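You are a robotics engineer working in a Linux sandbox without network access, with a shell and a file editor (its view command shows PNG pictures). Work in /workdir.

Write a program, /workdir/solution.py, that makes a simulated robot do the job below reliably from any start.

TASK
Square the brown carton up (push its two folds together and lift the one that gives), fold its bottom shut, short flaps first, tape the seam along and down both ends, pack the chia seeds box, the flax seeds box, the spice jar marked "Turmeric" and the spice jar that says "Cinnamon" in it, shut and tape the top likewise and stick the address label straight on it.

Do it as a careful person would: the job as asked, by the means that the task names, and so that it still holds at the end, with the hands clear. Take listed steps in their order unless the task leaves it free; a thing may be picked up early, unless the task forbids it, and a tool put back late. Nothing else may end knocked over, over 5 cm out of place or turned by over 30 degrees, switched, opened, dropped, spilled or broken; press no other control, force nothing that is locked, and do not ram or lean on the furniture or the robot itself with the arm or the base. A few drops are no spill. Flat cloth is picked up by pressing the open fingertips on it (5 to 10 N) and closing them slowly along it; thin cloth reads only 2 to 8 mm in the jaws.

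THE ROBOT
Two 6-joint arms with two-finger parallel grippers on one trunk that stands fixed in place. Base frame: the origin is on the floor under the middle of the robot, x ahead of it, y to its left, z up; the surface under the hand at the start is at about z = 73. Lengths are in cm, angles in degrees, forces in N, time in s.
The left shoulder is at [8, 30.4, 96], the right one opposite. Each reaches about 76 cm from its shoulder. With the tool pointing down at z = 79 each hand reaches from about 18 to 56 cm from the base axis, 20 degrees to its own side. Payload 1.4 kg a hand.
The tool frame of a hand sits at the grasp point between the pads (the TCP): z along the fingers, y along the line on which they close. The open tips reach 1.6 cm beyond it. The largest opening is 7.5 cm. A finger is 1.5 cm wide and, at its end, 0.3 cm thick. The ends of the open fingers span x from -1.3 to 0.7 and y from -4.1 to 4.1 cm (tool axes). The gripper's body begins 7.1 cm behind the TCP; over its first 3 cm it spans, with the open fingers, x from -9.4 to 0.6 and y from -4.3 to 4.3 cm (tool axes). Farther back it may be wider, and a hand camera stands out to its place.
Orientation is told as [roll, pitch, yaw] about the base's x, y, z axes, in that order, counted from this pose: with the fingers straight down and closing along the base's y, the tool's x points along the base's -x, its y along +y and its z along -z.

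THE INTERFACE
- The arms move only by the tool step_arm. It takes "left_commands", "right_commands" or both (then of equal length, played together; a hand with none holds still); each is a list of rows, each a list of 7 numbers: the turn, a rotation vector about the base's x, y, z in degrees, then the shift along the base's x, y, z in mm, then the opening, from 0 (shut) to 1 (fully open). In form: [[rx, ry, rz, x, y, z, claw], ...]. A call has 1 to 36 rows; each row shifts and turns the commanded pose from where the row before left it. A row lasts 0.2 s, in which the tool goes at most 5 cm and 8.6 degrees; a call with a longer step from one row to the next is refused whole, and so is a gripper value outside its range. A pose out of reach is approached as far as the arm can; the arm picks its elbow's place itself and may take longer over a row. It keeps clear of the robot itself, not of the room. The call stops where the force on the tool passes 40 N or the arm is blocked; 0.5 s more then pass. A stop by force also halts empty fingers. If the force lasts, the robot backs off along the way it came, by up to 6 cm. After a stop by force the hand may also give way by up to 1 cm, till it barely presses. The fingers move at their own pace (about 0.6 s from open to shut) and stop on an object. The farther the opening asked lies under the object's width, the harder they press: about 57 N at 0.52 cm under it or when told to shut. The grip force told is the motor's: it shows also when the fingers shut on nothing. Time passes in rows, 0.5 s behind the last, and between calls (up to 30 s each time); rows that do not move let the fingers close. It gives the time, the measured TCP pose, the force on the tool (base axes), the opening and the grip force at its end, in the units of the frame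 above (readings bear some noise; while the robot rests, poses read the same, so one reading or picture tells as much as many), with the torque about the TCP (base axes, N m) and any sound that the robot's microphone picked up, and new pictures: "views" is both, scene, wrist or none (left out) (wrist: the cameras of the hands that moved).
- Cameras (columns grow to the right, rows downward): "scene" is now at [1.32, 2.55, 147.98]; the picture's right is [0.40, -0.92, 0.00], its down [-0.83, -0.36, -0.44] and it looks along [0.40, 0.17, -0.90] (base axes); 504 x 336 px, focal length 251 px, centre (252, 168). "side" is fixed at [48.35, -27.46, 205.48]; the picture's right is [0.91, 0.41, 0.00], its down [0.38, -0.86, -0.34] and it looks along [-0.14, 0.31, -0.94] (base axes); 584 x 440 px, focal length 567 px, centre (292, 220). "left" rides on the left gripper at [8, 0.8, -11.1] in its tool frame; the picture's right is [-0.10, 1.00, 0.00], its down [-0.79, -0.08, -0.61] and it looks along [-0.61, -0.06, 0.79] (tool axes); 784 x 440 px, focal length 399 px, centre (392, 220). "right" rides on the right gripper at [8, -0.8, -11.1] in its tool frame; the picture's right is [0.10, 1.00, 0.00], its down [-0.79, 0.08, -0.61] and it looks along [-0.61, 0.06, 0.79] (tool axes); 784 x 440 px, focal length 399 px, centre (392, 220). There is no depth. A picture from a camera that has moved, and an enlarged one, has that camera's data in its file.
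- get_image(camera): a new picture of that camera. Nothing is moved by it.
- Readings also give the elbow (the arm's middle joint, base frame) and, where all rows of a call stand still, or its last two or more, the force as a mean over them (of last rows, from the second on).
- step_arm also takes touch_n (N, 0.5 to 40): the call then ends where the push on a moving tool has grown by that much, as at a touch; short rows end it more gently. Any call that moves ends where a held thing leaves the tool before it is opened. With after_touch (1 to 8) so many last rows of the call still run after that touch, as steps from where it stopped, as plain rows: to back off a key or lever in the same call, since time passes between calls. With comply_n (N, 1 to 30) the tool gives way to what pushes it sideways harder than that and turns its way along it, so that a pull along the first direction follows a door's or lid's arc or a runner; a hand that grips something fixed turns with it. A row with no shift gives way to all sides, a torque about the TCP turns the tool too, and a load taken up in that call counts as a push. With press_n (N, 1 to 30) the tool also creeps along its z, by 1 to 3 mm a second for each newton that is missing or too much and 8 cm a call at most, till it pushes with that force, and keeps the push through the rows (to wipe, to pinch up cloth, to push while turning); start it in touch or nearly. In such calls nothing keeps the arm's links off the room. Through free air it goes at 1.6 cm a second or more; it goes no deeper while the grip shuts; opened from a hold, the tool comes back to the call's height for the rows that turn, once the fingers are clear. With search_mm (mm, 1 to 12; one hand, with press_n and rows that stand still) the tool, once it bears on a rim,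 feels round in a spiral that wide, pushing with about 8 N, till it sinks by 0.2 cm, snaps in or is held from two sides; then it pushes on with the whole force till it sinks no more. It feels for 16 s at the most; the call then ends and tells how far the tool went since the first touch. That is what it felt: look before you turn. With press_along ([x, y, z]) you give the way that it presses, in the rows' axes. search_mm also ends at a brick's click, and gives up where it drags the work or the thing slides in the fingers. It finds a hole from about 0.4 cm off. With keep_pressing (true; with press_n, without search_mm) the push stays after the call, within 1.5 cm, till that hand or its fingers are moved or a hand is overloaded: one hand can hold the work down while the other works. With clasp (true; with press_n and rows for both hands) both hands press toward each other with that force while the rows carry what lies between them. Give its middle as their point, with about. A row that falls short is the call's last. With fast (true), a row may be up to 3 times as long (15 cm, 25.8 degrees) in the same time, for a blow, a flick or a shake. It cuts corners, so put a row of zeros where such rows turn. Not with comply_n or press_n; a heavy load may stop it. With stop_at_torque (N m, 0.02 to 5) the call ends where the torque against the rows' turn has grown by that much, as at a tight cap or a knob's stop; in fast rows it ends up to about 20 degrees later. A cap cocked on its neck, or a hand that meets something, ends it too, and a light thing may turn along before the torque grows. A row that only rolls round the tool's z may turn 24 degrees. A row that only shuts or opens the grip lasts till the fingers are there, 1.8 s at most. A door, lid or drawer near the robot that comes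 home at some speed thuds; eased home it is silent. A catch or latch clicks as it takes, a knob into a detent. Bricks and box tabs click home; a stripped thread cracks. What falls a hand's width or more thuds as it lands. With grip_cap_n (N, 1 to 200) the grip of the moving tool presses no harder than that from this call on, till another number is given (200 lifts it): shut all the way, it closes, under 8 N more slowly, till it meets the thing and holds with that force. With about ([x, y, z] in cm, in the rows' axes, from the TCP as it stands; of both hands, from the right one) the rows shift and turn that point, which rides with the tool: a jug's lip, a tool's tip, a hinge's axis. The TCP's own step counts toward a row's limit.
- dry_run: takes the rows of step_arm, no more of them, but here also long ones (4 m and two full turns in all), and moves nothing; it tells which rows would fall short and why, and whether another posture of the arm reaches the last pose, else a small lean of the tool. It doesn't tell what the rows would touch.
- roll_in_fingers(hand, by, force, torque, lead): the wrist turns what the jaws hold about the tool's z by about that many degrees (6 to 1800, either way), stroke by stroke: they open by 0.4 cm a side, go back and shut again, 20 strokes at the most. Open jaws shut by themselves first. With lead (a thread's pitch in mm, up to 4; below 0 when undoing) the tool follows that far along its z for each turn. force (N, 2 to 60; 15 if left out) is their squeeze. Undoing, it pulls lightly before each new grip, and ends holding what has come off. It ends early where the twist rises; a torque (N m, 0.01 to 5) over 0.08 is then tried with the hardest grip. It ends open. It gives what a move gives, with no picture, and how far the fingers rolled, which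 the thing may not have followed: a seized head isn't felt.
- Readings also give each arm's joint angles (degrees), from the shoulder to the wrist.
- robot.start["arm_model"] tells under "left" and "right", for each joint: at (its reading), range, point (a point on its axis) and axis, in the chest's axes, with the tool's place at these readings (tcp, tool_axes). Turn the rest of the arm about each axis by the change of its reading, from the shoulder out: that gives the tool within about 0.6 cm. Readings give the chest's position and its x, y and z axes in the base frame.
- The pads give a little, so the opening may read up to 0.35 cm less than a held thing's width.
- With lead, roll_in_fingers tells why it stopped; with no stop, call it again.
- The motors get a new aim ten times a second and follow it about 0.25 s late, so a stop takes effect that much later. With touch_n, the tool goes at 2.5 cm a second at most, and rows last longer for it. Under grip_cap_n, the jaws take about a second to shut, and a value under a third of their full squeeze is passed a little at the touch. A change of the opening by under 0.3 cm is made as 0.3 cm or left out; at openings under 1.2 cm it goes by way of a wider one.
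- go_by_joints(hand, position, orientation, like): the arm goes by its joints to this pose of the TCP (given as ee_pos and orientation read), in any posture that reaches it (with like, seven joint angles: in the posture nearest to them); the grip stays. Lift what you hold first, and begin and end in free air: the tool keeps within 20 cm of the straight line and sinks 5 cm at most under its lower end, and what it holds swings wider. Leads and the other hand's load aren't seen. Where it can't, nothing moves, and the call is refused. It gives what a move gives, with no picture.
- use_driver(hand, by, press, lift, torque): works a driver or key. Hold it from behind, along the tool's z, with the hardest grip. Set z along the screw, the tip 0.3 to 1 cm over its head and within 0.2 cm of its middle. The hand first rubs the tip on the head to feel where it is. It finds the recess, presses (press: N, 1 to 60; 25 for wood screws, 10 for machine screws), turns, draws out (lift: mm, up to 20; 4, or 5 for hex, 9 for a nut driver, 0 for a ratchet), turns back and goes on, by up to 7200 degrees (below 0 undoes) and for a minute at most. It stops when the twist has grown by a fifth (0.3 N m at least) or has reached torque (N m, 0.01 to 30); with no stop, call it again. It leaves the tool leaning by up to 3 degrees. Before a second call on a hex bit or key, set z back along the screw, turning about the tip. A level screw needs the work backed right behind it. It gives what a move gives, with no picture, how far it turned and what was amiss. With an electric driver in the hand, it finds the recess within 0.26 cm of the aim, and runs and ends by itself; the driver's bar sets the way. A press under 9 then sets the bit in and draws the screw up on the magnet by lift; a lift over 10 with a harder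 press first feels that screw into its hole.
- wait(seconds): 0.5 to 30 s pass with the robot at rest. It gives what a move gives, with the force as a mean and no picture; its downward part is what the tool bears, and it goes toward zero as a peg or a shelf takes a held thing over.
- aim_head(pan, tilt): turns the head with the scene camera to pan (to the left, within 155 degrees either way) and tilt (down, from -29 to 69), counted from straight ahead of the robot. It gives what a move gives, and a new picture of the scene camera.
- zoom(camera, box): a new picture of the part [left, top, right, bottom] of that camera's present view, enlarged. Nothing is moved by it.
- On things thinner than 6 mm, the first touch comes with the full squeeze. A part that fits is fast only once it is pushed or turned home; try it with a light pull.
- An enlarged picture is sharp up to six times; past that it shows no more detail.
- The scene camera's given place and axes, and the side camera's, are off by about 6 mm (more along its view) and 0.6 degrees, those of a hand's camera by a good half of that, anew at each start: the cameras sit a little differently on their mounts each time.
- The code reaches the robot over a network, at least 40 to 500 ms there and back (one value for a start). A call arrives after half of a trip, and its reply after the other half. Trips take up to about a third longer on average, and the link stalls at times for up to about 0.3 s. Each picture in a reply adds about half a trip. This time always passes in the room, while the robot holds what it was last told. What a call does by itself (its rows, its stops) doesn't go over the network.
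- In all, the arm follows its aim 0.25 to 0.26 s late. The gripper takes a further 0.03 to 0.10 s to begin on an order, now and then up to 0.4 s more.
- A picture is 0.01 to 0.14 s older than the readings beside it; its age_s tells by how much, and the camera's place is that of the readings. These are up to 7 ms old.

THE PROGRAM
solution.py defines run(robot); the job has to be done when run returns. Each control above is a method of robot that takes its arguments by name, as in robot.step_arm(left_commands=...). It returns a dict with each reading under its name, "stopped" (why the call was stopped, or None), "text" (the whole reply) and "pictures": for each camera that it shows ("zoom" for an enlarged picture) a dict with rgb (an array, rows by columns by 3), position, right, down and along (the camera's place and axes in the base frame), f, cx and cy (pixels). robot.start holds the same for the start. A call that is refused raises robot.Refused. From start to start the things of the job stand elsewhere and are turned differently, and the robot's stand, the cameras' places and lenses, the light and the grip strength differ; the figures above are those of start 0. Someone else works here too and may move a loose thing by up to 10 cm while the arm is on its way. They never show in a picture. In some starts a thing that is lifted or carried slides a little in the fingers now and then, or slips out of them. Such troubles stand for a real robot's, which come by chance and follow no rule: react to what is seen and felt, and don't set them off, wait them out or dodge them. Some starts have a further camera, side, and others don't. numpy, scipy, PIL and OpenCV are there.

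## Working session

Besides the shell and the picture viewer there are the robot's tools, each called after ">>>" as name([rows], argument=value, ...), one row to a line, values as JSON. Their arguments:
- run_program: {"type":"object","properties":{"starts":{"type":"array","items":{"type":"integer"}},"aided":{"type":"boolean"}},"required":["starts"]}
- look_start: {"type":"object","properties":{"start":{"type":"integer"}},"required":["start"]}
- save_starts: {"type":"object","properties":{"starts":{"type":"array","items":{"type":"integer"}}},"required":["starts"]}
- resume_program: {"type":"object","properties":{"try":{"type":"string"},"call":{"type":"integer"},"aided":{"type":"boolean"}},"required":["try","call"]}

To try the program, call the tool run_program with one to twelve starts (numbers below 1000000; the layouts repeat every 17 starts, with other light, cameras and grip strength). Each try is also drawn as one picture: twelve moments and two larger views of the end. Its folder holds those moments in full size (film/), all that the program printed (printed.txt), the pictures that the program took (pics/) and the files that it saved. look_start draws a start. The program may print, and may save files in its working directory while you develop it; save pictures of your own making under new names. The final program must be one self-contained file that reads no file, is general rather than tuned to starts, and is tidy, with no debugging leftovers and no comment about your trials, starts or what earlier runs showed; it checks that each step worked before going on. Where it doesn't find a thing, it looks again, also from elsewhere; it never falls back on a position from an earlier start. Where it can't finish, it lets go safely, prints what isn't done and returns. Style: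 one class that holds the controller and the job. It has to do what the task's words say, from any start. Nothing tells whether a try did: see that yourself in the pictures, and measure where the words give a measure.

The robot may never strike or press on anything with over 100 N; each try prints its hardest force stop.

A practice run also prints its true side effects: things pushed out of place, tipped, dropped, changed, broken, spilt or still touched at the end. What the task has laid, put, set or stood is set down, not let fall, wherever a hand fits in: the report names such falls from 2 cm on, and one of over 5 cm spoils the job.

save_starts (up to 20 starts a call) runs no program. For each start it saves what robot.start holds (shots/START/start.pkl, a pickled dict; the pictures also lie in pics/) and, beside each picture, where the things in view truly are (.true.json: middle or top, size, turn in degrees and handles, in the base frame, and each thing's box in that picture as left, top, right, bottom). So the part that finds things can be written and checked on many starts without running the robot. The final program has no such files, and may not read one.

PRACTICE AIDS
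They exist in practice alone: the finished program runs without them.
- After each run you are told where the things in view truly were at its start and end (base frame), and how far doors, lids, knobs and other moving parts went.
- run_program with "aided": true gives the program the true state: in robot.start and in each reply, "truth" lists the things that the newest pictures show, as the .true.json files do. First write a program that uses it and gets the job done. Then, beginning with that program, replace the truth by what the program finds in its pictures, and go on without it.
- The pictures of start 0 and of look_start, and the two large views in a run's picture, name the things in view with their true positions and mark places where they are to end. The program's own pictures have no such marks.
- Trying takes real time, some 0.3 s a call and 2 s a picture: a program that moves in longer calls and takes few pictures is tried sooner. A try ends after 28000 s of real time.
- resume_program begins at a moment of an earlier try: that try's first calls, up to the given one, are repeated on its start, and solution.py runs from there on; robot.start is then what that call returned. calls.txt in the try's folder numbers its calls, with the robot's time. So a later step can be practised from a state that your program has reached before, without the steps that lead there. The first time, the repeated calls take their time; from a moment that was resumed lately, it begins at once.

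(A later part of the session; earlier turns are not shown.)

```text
truly, at the start (base frame, cm): brown carton middle [51.7, -6.3, 73.2], turned -82.0 degrees; chia seeds box middle [52.4, 25.7, 77.2], turned -93.0 degrees; brown carton inside top [47.5, -6.9, 79.8], turned -82.0 degrees; flax seeds box middle [51.0, 15.1, 77.2], turned -102.0 degrees; spice jar middle [44.0, 26.6, 77.0], turned -87.0 degrees; spice jar middle [42.6, 16.2, 77.0], turned -105.0 degrees; address label middle [61.7, 19.2, 81.0], turned -97.0 degrees; lid middle [42.6, 16.2, 79.9], turned -105.0 degrees; lid middle [44.0, 26.6, 79.9], turned -87.0 degrees; brown carton left bottom flap middle [43.7, -4.9, 73.8], turned to 0.0 degrees (shut 90.0, open 0.0); brown carton front bottom flap middle [43.7, -7.5, 73.2], turned to 0.0 degrees (shut 90.0, open 0.0); parcel parts tray middle [55.7, 20.0, 73.4], turned -97.0 degrees; brown carton left wall middle [51.4, -3.8, 73.8], turned to 2.0 degrees (shut 90.0, open 0.0); brown carton back bottom flap middle [45.5, -20.3, 74.0], turned to 0.0 degrees (shut 90.0, open 0.0); brown carton right bottom flap middle [46.2, -22.7, 73.4], turned to -0.0 degrees (shut 90.0, open 0.0); brown carton back wall middle [53.5, -19.2, 74.0], turned to 178.0 degrees (shut 90.0, open 0.0)
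truly, at the end (base frame, cm): brown carton middle [51.5, -14.7, 78.0], turned -49.0 degrees; chia seeds box middle [50.6, -20.2, 77.4], turned 40.0 degrees; brown carton inside top [46.5, -19.2, 73.8], turned -49.0 degrees; flax seeds box middle [46.0, -15.3, 77.4], turned 41.0 degrees; spice jar middle [46.1, -23.9, 77.2], turned -90.0 degrees; spice jar middle [41.7, -18.9, 77.2], turned -49.0 degrees; address label middle [48.5, -17.1, 83.0], turned -139.0 degrees; brown carton back wall middle [41.5, -23.6, 78.0], turned to 90.3 degrees (shut 90.0, open 0.0); brown carton back top flap middle [44.0, -21.4, 82.8], turned to 90.2 degrees (shut 90.0, open 0.0)
truly, parts that move: brown carton left bottom flap turns from 90 (shut) to 0 (open) degrees: 0 at the start, 0 to 109.5 on the way, 89.6 at the end; brown carton front bottom flap turns from 90 (shut) to 0 (open) degrees: 0 at the start, -3 to 90.4 on the way, 90 at the end; brown carton left wall turns from 90 (shut) to 0 (open) degrees: 2 at the start, 2 to 89.7 on the way, 89.7 at the end; brown carton back bottom flap turns from 90 (shut) to 0 (open) degrees: 0 at the start, -12.9 to 90.4 on the way, 90 at the end; brown carton right bottom flap turns from 90 (shut) to 0 (open) degrees: -0 at the start, -1.1 to 108.3 on the way, 89.8 at the end; brown carton back wall turns from 90 (shut) to 0 (open) degrees: 178 at the start, 46.6 to 178 on the way, 90.3 at the end; brown carton left top flap turns from 90 (shut) to 0 (open) degrees: 0 at the start, 0 to 100.1 on the way, 89.9 at the end; brown carton front top flap turns from 90 (shut) to 0 (open) degrees: 0 at the start, -9.8 to 90.4 on the way, 90.2 at the end
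The carton is packed, taped and labelled.

start 209: the program ran to its end; ended at 1533 s after 569 calls; force stops 0; side effects: none; picture: runs/127_start209/film.png
truly, at the start (base frame, cm): brown carton middle [34.4, -13.4, 73.2], turned -92.0 degrees; chia seeds box middle [36.9, 15.4, 77.2], turned -87.0 degrees; brown carton inside top [30.2, -13.3, 79.8], turned -92.0 degrees; flax seeds box middle [36.7, 4.7, 77.2], turned -96.0 degrees; spice jar middle [28.4, 15.4, 77.0], turned -81.0 degrees; spice jar middle [28.2, 4.9, 77.0], turned -99.0 degrees; address label middle [46.9, 10.1, 81.0], turned -91.0 degrees; brown carton left wall middle [34.5, -10.9, 73.8], turned to 2.0 degrees (shut 90.0, open 0.0); brown carton left bottom flap middle [26.7, -10.7, 73.8], turned to 0.0 degrees (shut 90.0, open 0.0); brown carton front bottom flap middle [26.3, -13.2, 73.2], turned to 0.0 degrees (shut 90.0, open 0.0); lid middle [28.2, 4.9, 79.9], turned -99.0 degrees; brown carton left top flap middle [42.2, -11.1, 73.8], turned to 0.0 degrees (shut 90.0, open 0.0); brown carton front top flap middle [42.5, -13.6, 73.2], turned to 0.0 degrees (shut 90.0, open 0.0); brown carton back wall middle [34.1, -26.4, 74.0], turned to 178.0 degrees (shut 90.0, open 0.0); brown carton back bottom flap middle [25.9, -26.2, 74.0], turned to 0.0 degrees (shut 90.0, open 0.0); brown carton back top flap middle [42.2, -26.6, 74.0], turned to 0.0 degrees (shut 90.0, open 0.0)
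truly, at the end (base frame, cm): brown carton middle [52.5, -14.7, 78.0], turned -49.0 degrees; chia seeds box middle [51.0, -19.8, 77.4], turned -139.0 degrees; brown carton inside top [47.4, -19.1, 73.8], turned -49.0 degrees; flax seeds box middle [47.1, -14.9, 77.4], turned 41.0 degrees; spice jar middle [47.0, -23.8, 77.2], turned 0.0 degrees; spice jar middle [42.6, -18.2, 77.2], turned -130.0 degrees; address label middle [48.9, -16.8, 83.0], turned -139.0 degrees; red tape gun middle [39.6, -48.3, 76.4], turned -3.0 degrees; parcel fittings tray middle [39.4, -48.6, 73.4], turned -93.0 degrees; brown carton back wall middle [42.4, -23.5, 78.0], turned to 90.3 degrees (shut 90.0, open 0.0); brown carton back top flap middle [44.9, -21.3, 82.8], turned to 90.2 degrees (shut 90.0, open 0.0); lid middle [47.0, -23.7, 80.2], turned 0.0 degrees
truly, parts that move: brown carton left wall turns from 90 (shut) to 0 (open) degrees: 2 at the start, 2 to 127.9 on the way, 89.7 at the end; brown carton left bottom flap turns from 90 (shut) to 0 (open) degrees: 0 at the start, 0 to 110.7 on the way, 89.6 at the end; brown carton front bottom flap turns from 90 (shut) to 0 (open) degrees: 0 at the start, -0.1 to 90.4 on the way, 90 at the end; brown carton left top flap turns from 90 (shut) to 0 (open) degrees: 0 at the start, 0 to 100 on the way, 89.9 at the end; brown carton front top flap turns from 90 (shut) to 0 (open) degrees: 0 at the start, -10.8 to 90.4 on the way, 90.2 at the end; brown carton back wall turns from 90 (shut) to 0 (open) degrees: 178 at the start, 45 to 178 on the way, 90.3 at the end; brown carton back bottom flap turns from 90 (shut) to 0 (open) degrees: 0 at the start, -13 to 90.4 on the way, 90 at the end; brown carton back top flap turns from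 90 (shut) to 0 (open) degrees: 0 at the start, -0.1 to 90.4 on the way, 90.2 at the end
The carton is packed, taped and labelled.

start 210: the program ran to its end; ended at 1666 s after 614 calls; force stops 0; side effects: none; picture: runs/127_start210/film.png
truly, at the start (base frame, cm): brown carton middle [44.8, -28.2, 73.2], turned 29.0 degrees; chia seeds box middle [45.8, 25.4, 77.2], turned -154.0 degrees; brown carton inside top [46.8, -31.9, 79.8], turned 29.0 degrees; flax seeds box middle [35.9, 21.4, 77.2], turned -163.0 degrees; spice jar middle [42.4, 33.2, 77.0], turned -148.0 degrees; spice jar middle [32.7, 29.2, 77.0], turned -166.0 degrees; address label middle [44.8, 14.1, 81.0], turned -158.0 degrees; lid middle [32.7, 29.2, 79.9], turned -166.0 degrees; lid middle [42.4, 33.2, 79.9], turned -148.0 degrees; brown carton left top flap middle [38.9, -22.6, 73.8], turned to 0.0 degrees (shut 90.0, open 0.0); brown carton front top flap middle [40.9, -21.0, 73.2], turned to 0.0 degrees (shut 90.0, open 0.0); label feeder middle [46.3, 10.6, 77.2], turned -158.0 degrees; brown carton left wall middle [42.6, -29.4, 73.8], turned to 2.0 degrees (shut 90.0, open 0.0); brown carton back top flap middle [52.3, -14.8, 74.0], turned to 0.0 degrees (shut 90.0, open 0.0); brown carton right top flap middle [54.7, -14.0, 73.4], turned to -0.0 degrees (shut 90.0, open 0.0); parcel parts tray middle [42.5, 19.8, 73.4], turned -158.0 degrees
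truly, at the end (base frame, cm): brown carton middle [52.1, -14.7, 78.0], turned -48.0 degrees; chia seeds box middle [50.8, -20.3, 77.4], turned -139.0 degrees; brown carton inside top [47.1, -19.1, 73.8], turned -48.0 degrees; flax seeds box middle [46.5, -15.4, 77.4], turned -139.0 degrees; spice jar middle [46.6, -24.0, 77.2], turned 74.0 degrees; spice jar middle [42.3, -19.0, 77.2], turned -136.0 degrees; address label middle [49.3, -17.0, 83.0], turned -138.0 degrees; red tape gun middle [44.6, -57.2, 76.4], turned -8.0 degrees; parcel fittings tray middle [44.4, -57.5, 73.4], turned -98.0 degrees; brown carton back wall middle [42.1, -23.6, 78.0], turned to 90.3 degrees (shut 90.0, open 0.0); brown carton back top flap middle [44.6, -21.4, 82.8], turned to 90.2 degrees (shut 90.0, open 0.0)
truly, parts that move: brown carton left top flap turns from 90 (shut) to 0 (open) degrees: 0 at the start, 0 to 99.9 on the way, 89.9 at the end; brown carton front top flap turns from 90 (shut) to 0 (open) degrees: 0 at the start, -9.9 to 90.4 on the way, 90.2 at the end; brown carton left wall turns from 90 (shut) to 0 (open) degrees: 2 at the start, 2 to 135 on the way, 89.7 at the end; brown carton back top flap turns from 90 (shut) to 0 (open) degrees: 0 at the start, -0.4 to 90.4 on the way, 90.2 at the end; brown carton right top flap turns from 90 (shut) to 0 (open) degrees: -0 at the start, -0 to 100.2 on the way, 89.9 at the end; brown carton left bottom flap turns from 90 (shut) to 0 (open) degrees: 0 at the start, -0.9 to 107.9 on the way, 89.6 at the end; brown carton front bottom flap turns from 90 (shut) to 0 (open) degrees: 0 at the start, -1.5 to 90.4 on the way, 90 at the end; brown carton back wall turns from 90 (shut) to 0 (open) degrees: 178 at the start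, 45 to 178 on the way, 90.3 at the end
The carton is packed, taped and labelled.

start 211: the program ran to its end; ended at 1588 s after 586 calls; force stops 0; side effects: none; picture: runs/127_start211/film.png
truly, at the start (base frame, cm): brown carton middle [34.3, -18.7, 73.2], turned -83.0 degrees; chia seeds box middle [34.0, 18.4, 77.2], turned -86.0 degrees; brown carton inside top [30.1, -19.3, 79.8], turned -83.0 degrees; flax seeds box middle [34.1, 7.7, 77.2], turned -95.0 degrees; spice jar middle [25.5, 18.2, 77.0], turned -80.0 degrees; spice jar middle [25.6, 7.7, 77.0], turned -98.0 degrees; address label middle [44.1, 13.3, 81.0], turned -90.0 degrees; lid middle [25.5, 18.2, 79.9], turned -80.0 degrees; lid middle [25.6, 7.7, 79.9], turned -98.0 degrees; brown carton left wall middle [34.0, -16.2, 73.8], turned to 2.0 degrees (shut 90.0, open 0.0); brown carton left bottom flap middle [26.3, -17.2, 73.8], turned to 0.0 degrees (shut 90.0, open 0.0); brown carton front bottom flap middle [26.2, -19.7, 73.2], turned to 0.0 degrees (shut 90.0, open 0.0); parcel parts tray middle [38.0, 13.3, 73.4], turned -90.0 degrees; brown carton left top flap middle [41.7, -15.3, 73.8], turned to 0.0 degrees (shut 90.0, open 0.0); label feeder middle [47.9, 13.3, 77.2], turned -90.0 degrees; brown carton front top flap middle [42.4, -17.7, 73.2], turned to 0.0 degrees (shut 90.0, open 0.0)
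truly, at the end (base frame, cm): brown carton middle [52.5, -14.5, 78.0], turned -49.0 degrees; chia seeds box middle [51.5, -20.0, 77.4], turned 40.0 degrees; brown carton inside top [47.4, -18.8, 73.8], turned -49.0 degrees; flax seeds box middle [47.0, -14.9, 77.4], turned 41.0 degrees; spice jar middle [46.9, -23.8, 77.2], turned 37.0 degrees; spice jar middle [43.0, -18.8, 77.2], turned -134.0 degrees; address label middle [45.9, -21.9, 83.0], turned -137.0 degrees; red tape gun middle [38.5, -56.0, 76.4], turned 0.0 degrees; parcel fittings tray middle [38.6, -56.4, 73.4], turned -90.0 degrees; brown carton back wall middle [42.4, -23.3, 78.0], turned to 90.3 degrees (shut 90.0, open 0.0)
truly, parts that move: brown carton left wall turns from 90 (shut) to 0 (open) degrees: 2 at the start, 2 to 135 on the way, 89.7 at the end; brown carton left bottom flap turns from 90 (shut) to 0 (open) degrees: 0 at the start, 0 to 107.6 on the way, 89.6 at the end; brown carton front bottom flap turns from 90 (shut) to 0 (open) degrees: 0 at the start, -0.7 to 90.4 on the way, 90 at the end; brown carton left top flap turns from 90 (shut) to 0 (open) degrees: 0 at the start, 0 to 100.1 on the way, 89.9 at the end; brown carton front top flap turns from 90 (shut) to 0 (open) degrees: 0 at the start, -11 to 90.4 on the way, 90.2 at the end; brown carton back wall turns from 90 (shut) to 0 (open) degrees: 178 at the start, 45 to 178 on the way, 90.3 at the end; brown carton back bottom flap turns from 90 (shut) to 0 (open) degrees: 0 at the start, -13 to 90.4 on the way, 90 at the end; brown carton back top flap turns from 90 (shut) to 0 (open) degrees: 0 at the start, 0 to 90.4 on the way, 90.3 at the end
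   TROUBLE an arm was stopped: stopped in row 7 (right hand): the held thing left the tool
The carton is packed, taped and labelled.

start 212: the program ran to its end; ended at 1530 s after 548 calls; force stops 0; side effects: none; picture: runs/127_start212/film.png
truly, at the start (base frame, cm): brown carton middle [35.7, -22.0, 73.2], turned -91.0 degrees; chia seeds box middle [35.7, 9.2, 77.2], turned -81.0 degrees; brown carton inside top [31.5, -22.0, 79.8], turned -91.0 degrees; flax seeds box middle [36.6, -1.5, 77.2], turned -90.0 degrees; spice jar middle [27.2, 8.2, 77.0], turned -75.0 degrees; spice jar middle [28.2, -2.2, 77.0], turned -93.0 degrees; address label middle [46.2, 4.9, 81.0], turned -85.0 degrees; brown carton left bottom flap middle [28.0, -19.4, 73.8], turned to 0.0 degrees (shut 90.0, open 0.0); brown carton left wall middle [35.7, -19.5, 73.8], turned to 2.0 degrees (shut 90.0, open 0.0); brown carton front bottom flap middle [27.5, -21.9, 73.2], turned to 0.0 degrees (shut 90.0, open 0.0); brown carton back bottom flap middle [27.4, -34.9, 74.0], turned to 0.0 degrees (shut 90.0, open 0.0); brown carton back wall middle [35.5, -35.0, 74.0], turned to 178.0 degrees (shut 90.0, open 0.0); lid middle [28.2, -2.2, 79.9], turned -93.0 degrees; brown carton left top flap middle [43.4, -19.6, 73.8], turned to 0.0 degrees (shut 90.0, open 0.0); brown carton front top flap middle [43.8, -22.1, 73.2], turned to 0.0 degrees (shut 90.0, open 0.0); brown carton back top flap middle [43.7, -35.1, 74.0], turned to 0.0 degrees (shut 90.0, open 0.0)
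truly, at the end (base frame, cm): brown carton middle [52.8, -17.5, 78.0], turned -50.0 degrees; chia seeds box middle [51.5, -22.5, 77.4], turned -140.0 degrees; brown carton inside top [47.6, -21.7, 73.8], turned -50.0 degrees; flax seeds box middle [47.2, -17.6, 77.4], turned -140.0 degrees; spice jar middle [47.3, -26.4, 77.2], turned -95.0 degrees; spice jar middle [43.3, -21.5, 77.2], turned -114.0 degrees; address label middle [49.9, -19.8, 83.0], turned -139.0 degrees; red tape gun middle [38.8, -64.8, 76.4], turned 6.0 degrees; parcel fittings tray middle [38.0, -64.1, 73.4], turned -90.0 degrees; brown carton back wall middle [42.5, -26.1, 78.0], turned to 90.3 degrees (shut 90.0, open 0.0); brown carton back top flap middle [45.1, -23.9, 82.8], turned to 90.2 degrees (shut 90.0, open 0.0); lid middle [47.3, -26.3, 80.2], turned -95.0 degrees; lid middle [43.3, -21.5, 80.2], turned -114.0 degrees
truly, parts that move: brown carton left bottom flap turns from 90 (shut) to 0 (open) degrees: 0 at the start, -0.6 to 108.3 on the way, 89.6 at the end; brown carton left wall turns from 90 (shut) to 0 (open) degrees: 2 at the start, 2 to 135 on the way, 89.7 at the end; brown carton front bottom flap turns from 90 (shut) to 0 (open) degrees: 0 at the start, 0 to 90.4 on the way, 90 at the end; brown carton back bottom flap turns from 90 (shut) to 0 (open) degrees: 0 at the start, -13.5 to 90.4 on the way, 90 at the end; brown carton back wall turns from 90 (shut) to 0 (open) degrees: 178 at the start, 45 to 178 on the way, 90.3 at the end; brown carton left top flap turns from 90 (shut) to 0 (open) degrees: 0 at the start, 0 to 95.1 on the way, 89.9 at the end; brown carton front top flap turns from 90 (shut) to 0 (open) degrees: 0 at the start, -10.3 to 90.4 on the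 way, 90.2 at the end; brown carton back top flap turns from 90 (shut) to 0 (open) degrees: 0 at the start, 0 to 90.4 on the way, 90.2 at the end
The carton is packed, taped and labelled.
```

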